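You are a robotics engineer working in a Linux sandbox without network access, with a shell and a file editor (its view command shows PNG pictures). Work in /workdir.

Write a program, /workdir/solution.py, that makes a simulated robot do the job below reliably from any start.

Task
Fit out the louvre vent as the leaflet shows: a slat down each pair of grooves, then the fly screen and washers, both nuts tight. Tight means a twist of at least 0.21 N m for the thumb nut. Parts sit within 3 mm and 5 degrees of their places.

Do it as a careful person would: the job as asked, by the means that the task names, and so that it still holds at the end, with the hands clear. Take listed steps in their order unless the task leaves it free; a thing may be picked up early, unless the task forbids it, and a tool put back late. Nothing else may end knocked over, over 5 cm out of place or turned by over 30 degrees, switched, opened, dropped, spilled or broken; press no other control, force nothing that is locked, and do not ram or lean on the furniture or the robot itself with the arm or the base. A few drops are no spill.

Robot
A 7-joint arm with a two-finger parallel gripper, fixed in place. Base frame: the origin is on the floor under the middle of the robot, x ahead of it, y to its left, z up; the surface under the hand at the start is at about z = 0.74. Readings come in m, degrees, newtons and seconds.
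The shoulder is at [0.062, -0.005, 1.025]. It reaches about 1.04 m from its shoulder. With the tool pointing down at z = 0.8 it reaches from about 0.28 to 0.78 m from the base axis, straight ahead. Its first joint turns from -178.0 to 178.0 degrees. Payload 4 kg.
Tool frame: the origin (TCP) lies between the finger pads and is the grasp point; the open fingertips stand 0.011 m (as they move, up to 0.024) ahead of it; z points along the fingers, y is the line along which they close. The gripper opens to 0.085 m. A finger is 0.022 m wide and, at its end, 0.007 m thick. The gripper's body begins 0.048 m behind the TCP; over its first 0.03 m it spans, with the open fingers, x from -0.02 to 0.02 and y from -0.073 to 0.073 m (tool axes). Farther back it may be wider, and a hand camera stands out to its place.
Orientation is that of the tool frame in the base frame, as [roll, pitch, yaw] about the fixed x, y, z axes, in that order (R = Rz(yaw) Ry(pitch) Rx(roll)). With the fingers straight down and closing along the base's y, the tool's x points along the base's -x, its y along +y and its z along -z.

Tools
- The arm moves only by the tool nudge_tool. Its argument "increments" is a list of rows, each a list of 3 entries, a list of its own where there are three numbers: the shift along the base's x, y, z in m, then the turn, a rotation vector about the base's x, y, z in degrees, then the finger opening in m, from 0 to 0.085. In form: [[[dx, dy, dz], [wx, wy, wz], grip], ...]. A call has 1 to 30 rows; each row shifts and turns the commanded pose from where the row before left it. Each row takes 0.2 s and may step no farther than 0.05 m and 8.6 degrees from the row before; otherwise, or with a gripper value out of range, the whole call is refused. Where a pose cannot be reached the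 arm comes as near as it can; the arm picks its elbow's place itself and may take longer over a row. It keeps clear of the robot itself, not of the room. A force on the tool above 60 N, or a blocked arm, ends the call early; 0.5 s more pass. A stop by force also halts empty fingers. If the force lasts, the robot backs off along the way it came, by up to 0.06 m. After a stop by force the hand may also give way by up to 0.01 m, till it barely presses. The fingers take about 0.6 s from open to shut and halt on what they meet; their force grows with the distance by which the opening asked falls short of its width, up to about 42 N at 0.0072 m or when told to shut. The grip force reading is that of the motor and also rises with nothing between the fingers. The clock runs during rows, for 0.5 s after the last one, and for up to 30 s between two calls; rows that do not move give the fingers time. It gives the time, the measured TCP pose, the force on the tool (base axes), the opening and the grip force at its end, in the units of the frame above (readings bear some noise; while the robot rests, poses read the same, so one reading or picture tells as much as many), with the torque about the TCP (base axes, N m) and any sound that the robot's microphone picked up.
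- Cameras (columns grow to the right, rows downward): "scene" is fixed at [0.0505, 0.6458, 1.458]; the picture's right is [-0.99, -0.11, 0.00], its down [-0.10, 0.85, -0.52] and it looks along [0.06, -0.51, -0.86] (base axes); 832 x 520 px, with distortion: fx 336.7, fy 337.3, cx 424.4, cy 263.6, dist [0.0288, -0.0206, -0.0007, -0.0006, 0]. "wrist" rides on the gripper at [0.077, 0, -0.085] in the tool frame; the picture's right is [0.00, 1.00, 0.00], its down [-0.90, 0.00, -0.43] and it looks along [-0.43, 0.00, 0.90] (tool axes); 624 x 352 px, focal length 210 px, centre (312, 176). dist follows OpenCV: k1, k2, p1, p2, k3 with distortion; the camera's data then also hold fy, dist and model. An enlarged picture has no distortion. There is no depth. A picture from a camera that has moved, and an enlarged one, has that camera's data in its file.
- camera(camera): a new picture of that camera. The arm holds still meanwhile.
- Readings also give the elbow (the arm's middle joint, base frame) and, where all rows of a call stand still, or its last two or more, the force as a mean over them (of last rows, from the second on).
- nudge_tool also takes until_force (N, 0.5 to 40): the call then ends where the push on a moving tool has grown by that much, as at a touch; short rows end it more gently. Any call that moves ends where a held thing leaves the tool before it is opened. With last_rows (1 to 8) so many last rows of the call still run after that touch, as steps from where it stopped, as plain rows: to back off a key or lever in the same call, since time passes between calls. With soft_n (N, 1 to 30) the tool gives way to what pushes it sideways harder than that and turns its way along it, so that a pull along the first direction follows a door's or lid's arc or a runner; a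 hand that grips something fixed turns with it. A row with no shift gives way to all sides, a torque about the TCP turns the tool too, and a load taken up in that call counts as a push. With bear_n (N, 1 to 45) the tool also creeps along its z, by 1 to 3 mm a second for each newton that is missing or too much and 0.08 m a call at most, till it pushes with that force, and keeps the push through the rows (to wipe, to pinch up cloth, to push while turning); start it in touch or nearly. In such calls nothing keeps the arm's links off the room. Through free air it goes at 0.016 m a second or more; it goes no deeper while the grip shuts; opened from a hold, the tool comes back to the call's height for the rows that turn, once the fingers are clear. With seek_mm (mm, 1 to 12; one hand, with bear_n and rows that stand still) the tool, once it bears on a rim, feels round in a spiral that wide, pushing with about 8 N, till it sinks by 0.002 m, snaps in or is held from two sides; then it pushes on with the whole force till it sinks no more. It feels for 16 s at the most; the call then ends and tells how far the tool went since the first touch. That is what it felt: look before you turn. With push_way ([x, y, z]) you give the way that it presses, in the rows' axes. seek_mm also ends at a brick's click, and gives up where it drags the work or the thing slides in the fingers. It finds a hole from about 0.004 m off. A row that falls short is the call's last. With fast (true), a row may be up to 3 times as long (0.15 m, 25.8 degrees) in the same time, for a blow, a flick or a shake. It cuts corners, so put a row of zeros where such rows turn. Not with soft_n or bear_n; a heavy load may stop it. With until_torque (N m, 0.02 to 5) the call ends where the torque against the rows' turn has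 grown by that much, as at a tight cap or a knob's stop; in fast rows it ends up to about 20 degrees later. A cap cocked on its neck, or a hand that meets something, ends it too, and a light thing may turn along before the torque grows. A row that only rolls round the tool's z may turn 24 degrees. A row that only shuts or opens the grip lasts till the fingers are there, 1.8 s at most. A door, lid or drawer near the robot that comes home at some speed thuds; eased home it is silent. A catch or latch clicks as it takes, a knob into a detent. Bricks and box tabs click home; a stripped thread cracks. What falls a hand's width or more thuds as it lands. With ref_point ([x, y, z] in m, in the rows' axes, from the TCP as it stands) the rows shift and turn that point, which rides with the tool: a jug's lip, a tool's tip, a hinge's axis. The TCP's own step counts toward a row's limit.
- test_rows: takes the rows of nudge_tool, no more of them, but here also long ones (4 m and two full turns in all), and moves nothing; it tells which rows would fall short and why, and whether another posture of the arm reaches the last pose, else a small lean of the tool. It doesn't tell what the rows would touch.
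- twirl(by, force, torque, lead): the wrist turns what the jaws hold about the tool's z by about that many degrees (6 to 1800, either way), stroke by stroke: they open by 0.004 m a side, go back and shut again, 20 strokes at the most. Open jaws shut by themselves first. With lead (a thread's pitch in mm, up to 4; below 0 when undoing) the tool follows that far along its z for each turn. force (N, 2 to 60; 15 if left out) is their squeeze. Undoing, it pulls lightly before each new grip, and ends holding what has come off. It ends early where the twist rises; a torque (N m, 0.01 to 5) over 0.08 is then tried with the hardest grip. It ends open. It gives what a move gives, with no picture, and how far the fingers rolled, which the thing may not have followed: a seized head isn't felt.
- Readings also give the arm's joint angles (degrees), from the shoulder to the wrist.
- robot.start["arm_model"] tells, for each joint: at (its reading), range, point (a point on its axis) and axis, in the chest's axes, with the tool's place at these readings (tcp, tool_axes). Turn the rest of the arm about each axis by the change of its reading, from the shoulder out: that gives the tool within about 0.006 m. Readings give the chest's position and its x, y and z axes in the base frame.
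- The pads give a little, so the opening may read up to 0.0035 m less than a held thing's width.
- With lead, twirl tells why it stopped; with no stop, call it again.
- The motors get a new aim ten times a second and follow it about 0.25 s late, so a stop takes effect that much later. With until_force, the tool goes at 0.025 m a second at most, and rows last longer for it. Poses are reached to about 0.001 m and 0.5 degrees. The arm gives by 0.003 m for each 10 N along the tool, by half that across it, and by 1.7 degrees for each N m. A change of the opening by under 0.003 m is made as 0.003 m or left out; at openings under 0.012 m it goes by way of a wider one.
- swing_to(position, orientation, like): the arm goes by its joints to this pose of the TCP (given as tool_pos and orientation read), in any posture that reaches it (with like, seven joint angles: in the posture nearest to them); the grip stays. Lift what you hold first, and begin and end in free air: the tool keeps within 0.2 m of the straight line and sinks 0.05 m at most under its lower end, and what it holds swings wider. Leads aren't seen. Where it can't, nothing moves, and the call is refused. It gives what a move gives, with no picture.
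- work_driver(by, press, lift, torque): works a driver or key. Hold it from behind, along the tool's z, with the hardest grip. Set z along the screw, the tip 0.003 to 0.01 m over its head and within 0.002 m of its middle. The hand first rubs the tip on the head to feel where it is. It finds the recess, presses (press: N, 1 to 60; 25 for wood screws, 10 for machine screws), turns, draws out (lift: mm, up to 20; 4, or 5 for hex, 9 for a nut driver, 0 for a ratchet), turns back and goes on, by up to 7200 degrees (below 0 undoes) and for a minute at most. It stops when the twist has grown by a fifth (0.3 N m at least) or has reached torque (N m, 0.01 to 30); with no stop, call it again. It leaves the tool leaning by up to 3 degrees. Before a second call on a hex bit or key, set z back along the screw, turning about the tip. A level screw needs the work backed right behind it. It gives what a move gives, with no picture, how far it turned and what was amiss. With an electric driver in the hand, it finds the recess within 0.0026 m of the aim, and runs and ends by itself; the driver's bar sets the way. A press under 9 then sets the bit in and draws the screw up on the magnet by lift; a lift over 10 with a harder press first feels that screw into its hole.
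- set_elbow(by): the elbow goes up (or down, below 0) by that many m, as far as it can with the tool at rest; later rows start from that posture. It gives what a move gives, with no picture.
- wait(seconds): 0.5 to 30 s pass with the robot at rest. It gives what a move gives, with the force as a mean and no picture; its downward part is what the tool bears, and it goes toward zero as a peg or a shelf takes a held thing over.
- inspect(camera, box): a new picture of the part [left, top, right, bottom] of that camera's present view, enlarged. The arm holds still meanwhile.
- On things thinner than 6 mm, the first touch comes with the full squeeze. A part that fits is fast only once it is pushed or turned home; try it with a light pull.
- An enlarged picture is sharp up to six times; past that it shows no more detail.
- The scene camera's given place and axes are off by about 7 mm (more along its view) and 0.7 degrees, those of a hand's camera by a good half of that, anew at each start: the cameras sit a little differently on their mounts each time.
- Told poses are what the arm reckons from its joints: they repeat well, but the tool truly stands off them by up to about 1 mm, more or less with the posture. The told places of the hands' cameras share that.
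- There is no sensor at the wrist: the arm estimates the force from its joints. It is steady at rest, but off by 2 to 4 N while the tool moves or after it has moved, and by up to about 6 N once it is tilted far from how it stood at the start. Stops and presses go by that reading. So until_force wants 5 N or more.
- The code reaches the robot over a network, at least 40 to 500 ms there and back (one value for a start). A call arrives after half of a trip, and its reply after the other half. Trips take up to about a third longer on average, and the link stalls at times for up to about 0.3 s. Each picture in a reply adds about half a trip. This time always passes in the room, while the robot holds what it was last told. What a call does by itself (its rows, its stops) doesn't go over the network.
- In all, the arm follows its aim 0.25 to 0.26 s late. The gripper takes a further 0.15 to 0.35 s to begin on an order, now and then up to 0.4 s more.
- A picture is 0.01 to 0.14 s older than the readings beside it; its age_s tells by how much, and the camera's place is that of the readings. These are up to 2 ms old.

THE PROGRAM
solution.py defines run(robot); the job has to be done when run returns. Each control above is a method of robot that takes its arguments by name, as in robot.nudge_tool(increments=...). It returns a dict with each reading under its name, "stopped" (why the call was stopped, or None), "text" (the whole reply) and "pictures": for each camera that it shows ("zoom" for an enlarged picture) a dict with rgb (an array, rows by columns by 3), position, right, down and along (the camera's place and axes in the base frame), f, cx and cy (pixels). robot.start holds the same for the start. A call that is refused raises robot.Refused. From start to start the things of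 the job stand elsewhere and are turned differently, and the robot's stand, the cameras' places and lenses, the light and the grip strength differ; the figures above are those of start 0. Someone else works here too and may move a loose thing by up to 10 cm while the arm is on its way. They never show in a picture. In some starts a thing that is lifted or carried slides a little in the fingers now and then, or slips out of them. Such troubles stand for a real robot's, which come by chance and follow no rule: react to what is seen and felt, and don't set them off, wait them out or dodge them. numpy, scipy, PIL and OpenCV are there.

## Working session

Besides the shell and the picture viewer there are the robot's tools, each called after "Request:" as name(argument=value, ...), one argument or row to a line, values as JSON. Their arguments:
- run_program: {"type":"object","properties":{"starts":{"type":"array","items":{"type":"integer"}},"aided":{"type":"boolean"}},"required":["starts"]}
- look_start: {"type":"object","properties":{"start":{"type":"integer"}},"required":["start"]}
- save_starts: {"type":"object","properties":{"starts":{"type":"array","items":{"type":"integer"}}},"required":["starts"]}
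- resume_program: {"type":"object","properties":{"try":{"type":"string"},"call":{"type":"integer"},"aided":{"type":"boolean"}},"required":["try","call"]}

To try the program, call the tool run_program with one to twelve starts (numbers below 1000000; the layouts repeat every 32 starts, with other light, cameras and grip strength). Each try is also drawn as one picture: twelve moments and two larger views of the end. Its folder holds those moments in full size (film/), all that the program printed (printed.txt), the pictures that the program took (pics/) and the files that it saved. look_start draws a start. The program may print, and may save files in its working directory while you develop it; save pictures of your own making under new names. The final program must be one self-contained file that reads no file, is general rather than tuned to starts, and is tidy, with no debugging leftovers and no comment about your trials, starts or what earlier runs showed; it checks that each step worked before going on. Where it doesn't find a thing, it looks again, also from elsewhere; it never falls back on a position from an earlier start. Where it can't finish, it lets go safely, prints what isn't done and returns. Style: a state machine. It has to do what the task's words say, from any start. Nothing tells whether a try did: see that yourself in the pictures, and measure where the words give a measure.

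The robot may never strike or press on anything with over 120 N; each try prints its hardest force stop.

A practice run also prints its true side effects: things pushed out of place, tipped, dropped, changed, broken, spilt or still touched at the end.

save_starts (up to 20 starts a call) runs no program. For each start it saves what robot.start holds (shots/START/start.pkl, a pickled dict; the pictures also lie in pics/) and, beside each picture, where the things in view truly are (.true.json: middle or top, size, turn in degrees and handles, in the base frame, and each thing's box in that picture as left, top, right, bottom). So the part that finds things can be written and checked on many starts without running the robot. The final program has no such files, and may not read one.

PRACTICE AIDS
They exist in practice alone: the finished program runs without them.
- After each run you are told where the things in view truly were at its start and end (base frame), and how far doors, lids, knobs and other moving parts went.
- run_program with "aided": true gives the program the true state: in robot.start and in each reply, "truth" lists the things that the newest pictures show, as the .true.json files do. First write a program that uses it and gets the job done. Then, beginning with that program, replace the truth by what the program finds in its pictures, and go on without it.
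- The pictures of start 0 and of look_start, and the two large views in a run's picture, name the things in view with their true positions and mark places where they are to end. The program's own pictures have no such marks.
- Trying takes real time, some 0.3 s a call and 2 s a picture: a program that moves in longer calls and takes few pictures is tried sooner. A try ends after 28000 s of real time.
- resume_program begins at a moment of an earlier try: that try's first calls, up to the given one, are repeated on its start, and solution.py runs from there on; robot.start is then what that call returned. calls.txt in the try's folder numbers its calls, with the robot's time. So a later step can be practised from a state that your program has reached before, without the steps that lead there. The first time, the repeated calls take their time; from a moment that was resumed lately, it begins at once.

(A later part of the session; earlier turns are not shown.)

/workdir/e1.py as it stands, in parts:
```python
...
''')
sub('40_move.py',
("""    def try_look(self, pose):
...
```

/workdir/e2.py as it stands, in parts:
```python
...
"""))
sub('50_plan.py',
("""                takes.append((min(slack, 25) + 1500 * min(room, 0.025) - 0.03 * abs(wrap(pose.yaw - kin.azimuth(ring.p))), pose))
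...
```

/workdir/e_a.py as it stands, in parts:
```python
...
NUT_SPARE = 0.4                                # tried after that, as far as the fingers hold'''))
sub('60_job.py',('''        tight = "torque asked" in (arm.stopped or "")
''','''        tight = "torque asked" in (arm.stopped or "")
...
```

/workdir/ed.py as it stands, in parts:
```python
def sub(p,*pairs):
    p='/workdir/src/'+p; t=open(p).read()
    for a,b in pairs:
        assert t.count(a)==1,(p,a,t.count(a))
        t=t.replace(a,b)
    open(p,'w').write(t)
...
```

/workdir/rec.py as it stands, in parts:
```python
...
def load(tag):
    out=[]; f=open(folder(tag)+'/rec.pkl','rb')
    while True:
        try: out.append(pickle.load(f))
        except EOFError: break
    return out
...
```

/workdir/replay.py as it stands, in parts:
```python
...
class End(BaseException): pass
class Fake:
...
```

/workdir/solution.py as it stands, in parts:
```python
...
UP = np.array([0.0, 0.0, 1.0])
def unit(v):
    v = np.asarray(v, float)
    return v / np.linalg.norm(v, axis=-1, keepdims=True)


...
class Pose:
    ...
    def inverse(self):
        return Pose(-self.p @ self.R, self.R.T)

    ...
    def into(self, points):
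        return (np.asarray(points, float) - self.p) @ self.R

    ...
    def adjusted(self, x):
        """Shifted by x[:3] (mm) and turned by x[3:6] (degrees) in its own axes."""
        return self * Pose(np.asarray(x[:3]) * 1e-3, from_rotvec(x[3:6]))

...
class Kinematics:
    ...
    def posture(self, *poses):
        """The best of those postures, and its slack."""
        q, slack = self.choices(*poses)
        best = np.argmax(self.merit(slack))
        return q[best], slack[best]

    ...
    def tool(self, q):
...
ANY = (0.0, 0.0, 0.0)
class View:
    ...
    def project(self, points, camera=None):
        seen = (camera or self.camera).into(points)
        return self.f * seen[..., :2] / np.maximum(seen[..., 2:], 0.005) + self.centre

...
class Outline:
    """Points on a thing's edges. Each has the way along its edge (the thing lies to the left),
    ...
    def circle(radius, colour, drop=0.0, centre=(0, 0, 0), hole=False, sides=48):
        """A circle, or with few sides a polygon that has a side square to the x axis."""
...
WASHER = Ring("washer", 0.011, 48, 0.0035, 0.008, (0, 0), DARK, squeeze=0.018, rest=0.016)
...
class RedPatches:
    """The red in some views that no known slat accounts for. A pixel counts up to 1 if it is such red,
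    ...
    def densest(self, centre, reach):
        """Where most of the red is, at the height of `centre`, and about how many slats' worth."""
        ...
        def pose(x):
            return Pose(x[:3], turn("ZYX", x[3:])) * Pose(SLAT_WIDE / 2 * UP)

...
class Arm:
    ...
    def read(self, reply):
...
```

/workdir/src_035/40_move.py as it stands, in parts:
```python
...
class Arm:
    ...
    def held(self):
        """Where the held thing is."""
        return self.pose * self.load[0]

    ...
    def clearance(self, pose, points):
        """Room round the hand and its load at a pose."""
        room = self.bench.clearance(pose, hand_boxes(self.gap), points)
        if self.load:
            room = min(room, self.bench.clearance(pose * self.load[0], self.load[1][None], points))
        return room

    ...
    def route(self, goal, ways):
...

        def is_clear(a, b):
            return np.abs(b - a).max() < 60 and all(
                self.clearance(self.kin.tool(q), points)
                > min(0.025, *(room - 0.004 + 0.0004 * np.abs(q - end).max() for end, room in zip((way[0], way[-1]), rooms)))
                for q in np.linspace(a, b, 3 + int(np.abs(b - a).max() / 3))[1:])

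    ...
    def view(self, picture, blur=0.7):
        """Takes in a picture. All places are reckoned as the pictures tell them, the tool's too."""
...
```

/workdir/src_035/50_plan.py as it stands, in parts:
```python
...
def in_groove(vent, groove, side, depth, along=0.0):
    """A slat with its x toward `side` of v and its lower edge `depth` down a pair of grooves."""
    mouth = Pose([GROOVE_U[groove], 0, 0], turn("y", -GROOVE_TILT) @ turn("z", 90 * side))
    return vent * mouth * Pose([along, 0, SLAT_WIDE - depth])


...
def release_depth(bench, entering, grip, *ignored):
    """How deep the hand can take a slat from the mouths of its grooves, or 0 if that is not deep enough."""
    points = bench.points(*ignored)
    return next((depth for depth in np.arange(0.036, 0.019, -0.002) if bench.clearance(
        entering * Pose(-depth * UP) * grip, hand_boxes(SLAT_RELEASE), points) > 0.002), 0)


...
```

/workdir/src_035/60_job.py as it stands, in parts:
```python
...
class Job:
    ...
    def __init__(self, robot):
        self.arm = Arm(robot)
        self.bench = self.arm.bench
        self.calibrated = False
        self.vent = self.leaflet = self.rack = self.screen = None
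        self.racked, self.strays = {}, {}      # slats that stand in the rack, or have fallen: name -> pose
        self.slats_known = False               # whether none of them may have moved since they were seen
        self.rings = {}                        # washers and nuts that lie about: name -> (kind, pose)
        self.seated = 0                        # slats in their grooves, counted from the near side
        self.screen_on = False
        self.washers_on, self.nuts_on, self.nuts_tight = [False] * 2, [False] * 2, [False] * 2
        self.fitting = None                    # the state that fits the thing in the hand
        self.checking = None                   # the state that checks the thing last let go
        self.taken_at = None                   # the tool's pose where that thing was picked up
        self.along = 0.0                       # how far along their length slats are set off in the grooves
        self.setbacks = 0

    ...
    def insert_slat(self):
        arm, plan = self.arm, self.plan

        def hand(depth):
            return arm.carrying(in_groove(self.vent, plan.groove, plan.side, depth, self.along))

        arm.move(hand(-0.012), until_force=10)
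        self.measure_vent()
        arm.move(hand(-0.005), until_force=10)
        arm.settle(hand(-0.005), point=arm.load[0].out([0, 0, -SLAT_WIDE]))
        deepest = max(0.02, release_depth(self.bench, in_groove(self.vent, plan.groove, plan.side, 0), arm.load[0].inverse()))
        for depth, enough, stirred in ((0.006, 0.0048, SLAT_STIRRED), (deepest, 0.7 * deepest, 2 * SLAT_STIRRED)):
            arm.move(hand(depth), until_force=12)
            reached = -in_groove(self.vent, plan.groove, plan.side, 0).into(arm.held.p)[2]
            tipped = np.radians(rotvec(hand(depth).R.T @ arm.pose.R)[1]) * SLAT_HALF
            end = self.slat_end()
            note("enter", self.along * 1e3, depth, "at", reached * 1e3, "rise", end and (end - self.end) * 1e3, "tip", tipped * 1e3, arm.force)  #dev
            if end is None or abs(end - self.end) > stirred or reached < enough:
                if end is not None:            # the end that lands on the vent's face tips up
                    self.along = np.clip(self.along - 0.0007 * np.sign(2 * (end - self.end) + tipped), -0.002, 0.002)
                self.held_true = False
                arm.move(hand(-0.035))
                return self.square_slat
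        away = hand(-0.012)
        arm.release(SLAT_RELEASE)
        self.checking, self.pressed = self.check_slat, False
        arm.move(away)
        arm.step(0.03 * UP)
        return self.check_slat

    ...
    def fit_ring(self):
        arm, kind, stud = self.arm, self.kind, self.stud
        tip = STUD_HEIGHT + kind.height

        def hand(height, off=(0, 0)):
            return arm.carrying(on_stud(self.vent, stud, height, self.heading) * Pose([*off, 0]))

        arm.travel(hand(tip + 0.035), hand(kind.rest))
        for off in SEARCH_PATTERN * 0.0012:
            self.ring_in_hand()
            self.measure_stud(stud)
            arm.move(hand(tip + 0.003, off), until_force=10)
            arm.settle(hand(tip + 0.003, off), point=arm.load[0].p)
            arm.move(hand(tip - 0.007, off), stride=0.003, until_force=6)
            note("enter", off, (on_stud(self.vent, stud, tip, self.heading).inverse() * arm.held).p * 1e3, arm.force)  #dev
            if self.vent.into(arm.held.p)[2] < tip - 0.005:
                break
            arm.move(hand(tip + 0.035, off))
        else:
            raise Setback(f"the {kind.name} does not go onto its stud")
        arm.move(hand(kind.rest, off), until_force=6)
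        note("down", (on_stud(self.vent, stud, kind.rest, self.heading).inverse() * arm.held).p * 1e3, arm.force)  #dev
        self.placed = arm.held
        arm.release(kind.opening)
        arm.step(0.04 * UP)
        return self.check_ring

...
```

```bash
cd /workdir; python build.py; grep -n -i -E "note\(|#dev|\bdev\b|truth|open\(|pickle|traceback|trial|start [0-9]|earlier run|TODO|debug|time\.sleep" solution.py; awk 'length>120{print FILENAME": "NR": "length}' solution.py; python - <<'E'
import ast,collections,builtins
src=open('/workdir/solution.py').read(); T=ast.parse(src)
loads=collections.Counter(n.id for n in ast.walk(T) if isinstance(n,ast.Name) and isinstance(n.ctx,ast.Load))
attrs=collections.Counter(n.attr for n in ast.walk(T) if isinstance(n,ast.Attribute) and isinstance(n.ctx,ast.Load))
top=set()
for n in T.body:
    if isinstance(n,(ast.FunctionDef,ast.ClassDef)): top.add(n.name)
    elif isinstance(n,ast.Assign): top|={m.id for t in n.targets for m in ast.walk(t) if isinstance(m,ast.Name)}
    elif isinstance(n,(ast.Import,ast.ImportFrom)): top|={(a.asname or a.name).split('.')[0] for a in n.names}
print('unused top:',[t for t in top if not loads[t]])
print('unused methods:',[f.name for c in T.body if isinstance(c,ast.ClassDef) for f in c.body if isinstance(f,ast.FunctionDef) and not attrs[f.name] and not f.name.startswith('__')])
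print('unread attrs:',{n.attr for n in ast.walk(T) if isinstance(n,ast.Attribute) and isinstance(n.ctx,ast.Store) and not attrs[n.attr]})
stores={n.id for n in ast.walk(T) if isinstance(n,ast.Name) and isinstance(n.ctx,ast.Store)}|{a.arg for n in ast.walk(T) if isinstance(n,ast.arguments) for a in n.args+[x for x in (n.vararg,n.kwarg) if x]}|{n.name for n in ast.walk(T) if isinstance(n,(ast.FunctionDef,ast.ExceptHandler))}
print('undefined:',[k for k in loads if k not in top|stores and not hasattr(builtins,k)])
for f in ast.walk(T):
    if isinstance(f,ast.FunctionDef):
        L={n.id for n in ast.walk(f) if isinstance(n,ast.Name) and isinstance(n.ctx,ast.Load)}
        S={n.id for n in ast.walk(f) if isinstance(n,ast.Name) and isinstance(n.ctx,ast.Store)}|{a.arg for a in f.args.args}
        if S-L-{'_','self'}: print('unused local',f.name,S-L-{'_','self'})
job=[c for c in T.body if isinstance(c,ast.ClassDef) and c.name=='Job'][0]
init=[f for f in job.body if getattr(f,'name','')=='__init__'][0]
A=lambda t:{n.attr for n in ast.walk(t) if isinstance(n,ast.Attribute) and isinstance(n.ctx,ast.Store) and isinstance(n.value,ast.Name) and n.value.id=='self'}
print('Job attrs not in __init__:',A(job)-A(init))
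E
cat src/10_arm.py; sed -n 51,110p src/25_things.py
```

```text
1946 lines
solution.py: 493: 122
solution.py: 497: 128
solution.py: 519: 124
solution.py: 522: 121
solution.py: 781: 122
solution.py: 825: 125
solution.py: 915: 125
solution.py: 1121: 124
solution.py: 1277: 123
solution.py: 1398: 122
solution.py: 1577: 126
solution.py: 1792: 123
unused top: ['run']
unused methods: []
unread attrs: {'placed'}
undefined: []
Job attrs not in __init__: {'put', 'end', 'stud', 'placed', 'overviews', 'held_true', 'proud', 'nut_height', 'heading', 'squarings', 'pressed', 'kind', 'plan'}
# ---------------------------------------------------------------- geometry

UP = np.array([0.0, 0.0, 1.0])


def unit(v):
    v = np.asarray(v, float)
    return v / np.linalg.norm(v, axis=-1, keepdims=True)


def turn(axis, degrees):
    return Rotation.from_euler(axis, degrees, degrees=True).as_matrix()


def rotvec(matrix):
    return Rotation.from_matrix(matrix).as_rotvec(degrees=True)


def from_rotvec(degrees):
    return Rotation.from_rotvec(degrees, degrees=True).as_matrix()


def wrap(degrees, period=360.0):
    return (degrees + period / 2) % period - period / 2


def bearing(v):
    return float(np.degrees(np.arctan2(v[1], v[0])))


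def along_bearing(degrees):
    return turn("z", degrees)[:, 0]


def hand_axes(heading, lean=0.0):
    """Fingers down, the camera side toward `heading`, the tips leaned that way."""
    return turn("z", heading) @ turn("y", -lean) @ np.diag([1.0, -1.0, -1.0])


class Pose:
    """A place `p` and the axes `R` that stand there."""

    def __init__(self, p, R=None):
        self.p = np.array(p, float)
        self.R = np.eye(3) if R is None else np.array(R, float)

    @staticmethod
    def flat(x, y, z, yaw):
        return Pose([x, y, z], turn("z", yaw))

    def __mul__(self, other):
        return Pose(self.out(other.p), self.R @ other.R)

    def inverse(self):
        return Pose(-self.p @ self.R, self.R.T)

    def out(self, points):
        return np.asarray(points, float) @ self.R.T + self.p

    def into(self, points):
        return (np.asarray(points, float) - self.p) @ self.R

    def shifted(self, by):
        return Pose(self.p + by, self.R)

    def adjusted(self, x):
        """Shifted by x[:3] (mm) and turned by x[3:6] (degrees) in its own axes."""
        return self * Pose(np.asarray(x[:3]) * 1e-3, from_rotvec(x[3:6]))

    @property
    def yaw(self):
        return bearing(self.R[:, 0])


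# ---------------------------------------------------------------- the arm's reach

class Kinematics:
    """The arm as shoulder, elbow and wrist, sized from the robot's own model."""

    TWISTS = np.arange(-90.0, 91.0, 10.0)      # of the third joint, which swings the elbow aside

    def __init__(self, start):
        model = start["arm_model"]
        points = np.array(model["point"]) + start["chest position"]
        self.shoulder = np.array([points[0, 0], points[0, 1], points[1, 2]])
        self.upper = np.linalg.norm(points[3] - points[1])
        self.fore = np.linalg.norm(points[5] - points[3])
        self.hand = np.linalg.norm(np.array(model["tcp"]) + start["chest position"] - points[5])
        self.limit = np.array(model["range"])[:, 1]

    def azimuth(self, p):
        return bearing(np.asarray(p) - self.shoulder)

    def postures(self, pose):
        """For each twist: the joint angles that reach a pose, and their slack, the degrees left
        to a joint's limit, to a straightened joint or to an elbow that swings low or behind."""
        reach = pose.p - self.hand * pose.R[:, 2] - self.shoulder
        fold = (reach @ reach - self.upper ** 2 - self.fore ** 2) / (2 * self.upper * self.fore)
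        bend, twist = np.arccos(np.clip(fold, -1, 1)), np.radians(self.TWISTS)
        aside = -self.fore * np.sin(bend) * np.sin(twist)
        ahead = np.sqrt(np.maximum(reach[:2] @ reach[:2] - aside ** 2, 0))
        pan = np.arctan2(reach[1], reach[0]) - np.arctan2(aside, ahead)
        tilt = np.arctan2(ahead, reach[2]) - np.arctan2(self.fore * np.sin(bend) * np.cos(twist),
                                                        self.upper + self.fore * np.cos(bend))
        upper = Rotation.from_euler("ZYZ", np.c_[pan, tilt, -twist]).as_matrix()
        M = (upper @ turn("y", np.degrees(bend))).transpose(0, 2, 1) @ (pose.R * [-1, -1, 1])
        q = np.degrees(np.c_[pan, tilt, twist, bend + 0 * twist, -np.arctan2(M[:, 1, 2], M[:, 0, 2]),
                             np.arccos(np.clip(M[:, 2, 2], -1, 1)), -np.arctan2(M[:, 2, 1], -M[:, 2, 0])])
        room = (self.limit - np.abs(q)) * [1, 1, 1, 2, 1, 1, 1]
        elbow = self.upper * upper[:, :, 2]
        return q, np.c_[room, q[:, 3] - 10, q[:, 5], 300 * (elbow[:, ::2] - [-0.1, 0.05]), 300 * ahead - 30].min(1)

    def choices(self, *poses):
        """The postures at the first pose, each with the slack that it keeps through all the poses."""
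        every = [self.postures(pose) for pose in poses]
        first = every[0][0]
        return first, np.min([np.where(np.abs(q - first).max(1) > 150, -90.0, slack) for q, slack in every], 0)

    def posture(self, *poses):
        """The best of those postures, and its slack."""
        q, slack = self.choices(*poses)
        best = np.argmax(self.merit(slack))
        return q[best], slack[best]

    def merit(self, slack):
        return np.minimum(slack, 25) - 0.08 * abs(self.TWISTS)

    def tool(self, q):
        R = turn("ZYZ", [q[0], q[1], -q[2]])
        p = self.shoulder + self.upper * R[:, 2]
        R = R @ turn("y", q[3])
        p = p + self.fore * R[:, 2]
        R = R @ turn("ZYZ", [-q[4], q[5], -q[6]])
        return Pose(p + self.hand * R[:, 2], R @ np.diag([-1.0, -1.0, 1.0]))
class Ring:
    """A kind of part that goes onto a stud. Its pose is that of the middle of its top face."""

    def __init__(self, name, radius, sides, hole, head, boss, colour, squeeze, rest):
        self.name, self.radius = name, radius
        self.head = head                       # the height of the part that is gripped
        self.height = head + boss[1]           # with the boss under it
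        self.pitch = 360 / sides               # it looks the same when turned by this
        self.squeeze = squeeze                 # the opening asked of the jaws
        self.rest = rest                       # its top over the vent, when it has been set on the stud
        self.opening = 2 * radius + 0.014
        self.disc = Outline.circle(radius - 0.0002, colour)
        rim = Outline.circle(radius, ANY, head, sides=sides) + Outline.circle(radius, ANY, -head, -head * UP, sides=sides)
        self.outline = rim + Outline.circle(hole, ANY, hole=True)
        self.faces = [(self.outline, self.height, Pose([0, 0, 0]))]     # each with its height and the ring's pose in it
        if boss[1]:
            under = rim + Outline.circle(boss[0], ANY, boss[1], boss[1] * UP) + Outline.circle(hole, ANY, 0, boss[1] * UP, True)
            self.faces.append((under, head, Pose(-head * UP, turn("x", 180))))
        self.box = np.array([[-radius, -radius, -self.height], [radius, radius, 0]])
        self.body = np.vstack([self.disc.points, self.disc.points - head * UP, [[0, 0, 0]]])

    def turns(self, pose):
        """The poses from which a fit finds how the sides stand."""
        return [pose * Pose.flat(0, 0, 0, yaw) for yaw in (0, -10, 10)[:1 + 2 * (self.pitch > 10)]]

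    def resting(self, view, point, floor, sink):
        """The pose of a ring that shows at a point, either way up or on its rim, on a floor
        whose height is known to `sink` mm; or None."""
        ray, fits = point - view.camera.p, []

        def at(height):
            return point + ray * (floor + height - point[2]) / ray[2]

        for outline, height, ring in self.faces:
            starts = [(pose, (5, 5, sink, 0, 0, self.pitch // 10 * 3)) for pose in self.turns(Pose(at(height)))]
            starts += [(Pose(at(self.radius), turn("ZY", [yaw, 90])) * Pose(self.head / 2 * UP), (sink, 5, 5, 15, 0, 0))
                       for yaw in bearing(-ray) + np.arange(-75, 76, 30)]
            fits += [(Fit([view], outline, pose, loose, 6), ring) for pose, loose in starts]
        fits = [(fit, ring) for fit, ring in fits if fit.pose.R[:, 2] @ unit(ray) < -0.15]      # edge-on, any line would do
        fit, ring = max(fits, key=lambda found: found[0].count * found[0].support)
        note("ring", self.name, fit.support, fit.count, (fit.pose * ring).p, (fit.pose * ring).R[:, 2])  #dev
        face = view.colours(fit.pose.out(0.8 * self.disc.points))[0].mean(1)
        smooth = np.median(abs(np.diff(face))) < 0.035 * view.level                             # mesh has edges all over
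        return fit.pose * ring if smooth and fit.support > 0.65 and fit.count > 40 else None


WASHER = Ring("washer", 0.011, 48, 0.0035, 0.008, (0, 0), DARK, squeeze=0.018, rest=0.016)
WASHER_TOP = WASHER.disc + Outline.circle(0.0035, DARK)     # its hole tells it from its shadow
NUT = Ring("nut", 0.015, 12, 0.0033, 0.011, (0.009, 0.005), YELLOW, squeeze=0.0, rest=0.038)
NUT_HOME = 0.032                               # the nut's top over the vent, when run down
NUT_TORQUE = 0.3                               # N m; the job asks for 0.21
NUT_SPARE = 0.4                                # tried after that, as far as the fingers hold
```

```bash
cd /workdir; cp solution.py /tmp/before.py; python - <<'E'
from ed import *
sub('60_job.py',('''        self.placed = arm.held
''',''),
('''        self.calibrated = False
''','''        self.calibrated = False
        self.overviews = []                    # the first pictures of the bench
'''),
('''        self.along = 0.0                       # how far along their length slats are set off in the grooves
''','''        self.plan = None                       # how the present slat is handled
        self.held_true = False                 # whether it lies in the fingers as reckoned
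        self.end = None                        # how far off its end last showed
        self.squarings = 0                     # how often it has been levelled on the vent
        self.proud, self.pressed = None, False  # how far it is from home, and whether it was pushed after
        self.along = 0.0                       # how far along their length slats are set off in the grooves
        self.kind, self.stud = WASHER, 0       # the ring that is next, and its stud
        self.heading = 0.0                     # how the hand is turned when it fits that ring
        self.put = None                        # the tool's pose that sets a toppled ring down
        self.nut_height = None                 # of the last nut's top over the vent
'''))
E
python build.py; awk 'length>120{print NR": "$0}' solution.py
```

```text
1955 lines
493:         rim = Outline.circle(radius, ANY, head, sides=sides) + Outline.circle(radius, ANY, -head, -head * UP, sides=sides)
497:             under = rim + Outline.circle(boss[0], ANY, boss[1], boss[1] * UP) + Outline.circle(hole, ANY, 0, boss[1] * UP, True)
519:         fits = [(fit, ring) for fit, ring in fits if fit.pose.R[:, 2] @ unit(ray) < -0.15]      # edge-on, any line would do
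522:         smooth = np.median(abs(np.diff(face))) < 0.035 * view.level                             # mesh has edges all over
781:                 shares = np.linspace(0, 1, 4 + int(np.abs(swept).max() / 25 + np.linalg.norm(goal.p - self.pose.p) / 0.2))
825:                 > min(0.025, *(room - 0.004 + 0.0004 * np.abs(q - end).max() for end, room in zip((way[0], way[-1]), rooms)))
915:         middle = np.clip(self.wide.project(point, (self.pose * self.seat).adjusted(self.mount)), half, self.wide.size - half)
1121:         return arm.kin.posture(*way)[1] if all(arm.bench.clearance(pose, hand, points, False) > room for pose in way) else 0
1287:             if fit.support > 0.6 and fit.count > (100 if self.calibrated else 140) and abs(fit.pose.p[2] - near[2]) < 0.03:
1408:         middle = self.rack.p if self.rack else RedPatches(list(map(self.hide_known, self.overviews))).densest(top, 0.6)[0]
1587:         deepest = max(0.02, release_depth(self.bench, in_groove(self.vent, plan.groove, plan.side, 0), arm.load[0].inverse()))
1802:                 high, low = (cv2.morphologyEx(view.rgb, way, np.ones((9, 9))) for way in (cv2.MORPH_CLOSE, cv2.MORPH_OPEN))
```

```bash
cd /workdir; python - <<'E'
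from ed import *
sub('25_things.py',
('''        rim = Outline.circle(radius, ANY, head, sides=sides) + Outline.circle(radius, ANY, -head, -head * UP, sides=sides)
''','''        rim = (Outline.circle(radius, ANY, head, sides=sides)
               + Outline.circle(radius, ANY, -head, -head * UP, sides=sides))
'''),
('''            under = rim + Outline.circle(boss[0], ANY, boss[1], boss[1] * UP) + Outline.circle(hole, ANY, 0, boss[1] * UP, True)
''','''            under = (rim + Outline.circle(boss[0], ANY, boss[1], boss[1] * UP)
                     + Outline.circle(hole, ANY, 0, boss[1] * UP, True))
'''),
('''        fits = [(fit, ring) for fit, ring in fits if fit.pose.R[:, 2] @ unit(ray) < -0.15]      # edge-on, any line would do
''','''        # a face that is seen edge-on would fit any line
        fits = [(fit, ring) for fit, ring in fits if fit.pose.R[:, 2] @ unit(ray) < -0.15]
'''),
('''0.035 * view.level                             # mesh has''','''0.035 * view.level     # mesh has'''))
sub('40_move.py',
('''                shares = np.linspace(0, 1, 4 + int(np.abs(swept).max() / 25 + np.linalg.norm(goal.p - self.pose.p) / 0.2))
''','''                extent = np.abs(swept).max() / 25 + np.linalg.norm(goal.p - self.pose.p) / 0.2
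                shares = np.linspace(0, 1, 4 + int(extent))
'''),
('''        def is_clear(a, b):
            return np.abs(b - a).max() < 60 and all(
                self.clearance(self.kin.tool(q), points)
                > min(0.025, *(room - 0.004 + 0.0004 * np.abs(q - end).max() for end, room in zip((way[0], way[-1]), rooms)))
                for q''','''        def needed(q):
            """Near the ends of the way, little more room is asked for than there is."""
            ends = zip((way[0], way[-1]), rooms)
            return min(0.025, *(room - 0.004 + 0.0004 * np.abs(q - end).max() for end, room in ends))

        def is_clear(a, b):
            return np.abs(b - a).max() < 60 and all(
                self.clearance(self.kin.tool(q), points) > needed(q)
                for q'''),
('''        middle = np.clip(self.wide.project(point, (self.pose * self.seat).adjusted(self.mount)), half, self.wide.size - half)
''','''        camera = (self.pose * self.seat).adjusted(self.mount)
        middle = np.clip(self.wide.project(point, camera), half, self.wide.size - half)
'''))
sub('50_plan.py',
('''        return arm.kin.posture(*way)[1] if all(arm.bench.clearance(pose, hand, points, False) > room for pose in way) else 0
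''','''        clear = all(arm.bench.clearance(pose, hand, points, table=False) > room for pose in way)
        return arm.kin.posture(*way)[1] if clear else 0
'''))
sub('60_job.py',
('''            if fit.support > 0.6 and fit.count > (100 if self.calibrated else 140) and abs(fit.pose.p[2] - near[2]) < 0.03:
''','''            if (fit.support > 0.6 and fit.count > (100 if self.calibrated else 140)
                    and abs(fit.pose.p[2] - near[2]) < 0.03):
'''),
('''        middle = self.rack.p if self.rack else RedPatches(list(map(self.hide_known, self.overviews))).densest(top, 0.6)[0]
        top[:2] = middle[:2]
''','''        if self.rack:
            top[:2] = self.rack.p[:2]
        else:
            top[:2] = RedPatches(list(map(self.hide_known, self.overviews))).densest(top, 0.6)[0][:2]
'''),
('''        deepest = max(0.02, release_depth(self.bench, in_groove(self.vent, plan.groove, plan.side, 0), arm.load[0].inverse()))
''','''        entering = in_groove(self.vent, plan.groove, plan.side, 0)
        deepest = max(0.02, release_depth(self.bench, entering, arm.load[0].inverse()))
'''),
('''            reached = -in_groove(self.vent, plan.groove, plan.side, 0).into(arm.held.p)[2]
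''','''            reached = -entering.into(arm.held.p)[2]
'''),
('''                high, low = (cv2.morphologyEx(view.rgb, way, np.ones((9, 9))) for way in (cv2.MORPH_CLOSE, cv2.MORPH_OPEN))
''','''                high, low = (cv2.morphologyEx(view.rgb, way, np.ones((9, 9)))
                             for way in (cv2.MORPH_CLOSE, cv2.MORPH_OPEN))
'''))
E
python build.py; awk 'length>120{print NR": "$0}' solution.py
cat > t47.py <<'E'
"""the final file, fed a recorded try, has to make the same calls with the same arguments"""
import sys,numpy as np,runpy,rec
from replay import Fake,End
class Same(Fake):
    worst=0.0
    def __getattr__(s,name):
        inner=Fake.__getattr__(s,name)
        def flat(v): return [x for e in v for x in flat(e)] if isinstance(v,(list,tuple)) else [v]
        def call(**kw):
            if s.i<len(s.R) and s.R[s.i]['name']==name:
                a,b=(flat([k[n] for n in sorted(k)]) for k in (kw,s.R[s.i]['kw']))
                if len(a)!=len(b): raise End('other rows at %d'%s.i)
                Same.worst=max([Same.worst]+[abs(x-y) for x,y in zip(a,b) if not isinstance(x,str)])
            return inner(**kw)
        return call
r=Same(rec.load(sys.argv[1]))
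try: runpy.run_path('/workdir/solution.py')['run'](r)
except End as e: print('END',e)
print(sys.argv[1],'calls',r.i,'of',len(r.R),'largest difference',Same.worst)
E
(python t47.py 036_start119 & python t47.py 036_start113; wait)
```

```text
1970 lines
setback: the screen is not where it was
done: six slats, the fly screen and both washers are in place, and both nuts are tight
036_start113 calls 642 of 643 largest difference 0.0
setback: the part slipped out of the fingers
setback: the part slipped out of the fingers
done: six slats, the fly screen and both washers are in place, and both nuts are tight
036_start119 calls 672 of 673 largest difference 0.0
```

```bash
cd /workdir; cp -r src src_037; cp solution.py final_037.py; md5sum solution.py
```

```text
8ced358bb4748975cbe9d160c51498e7  solution.py
```

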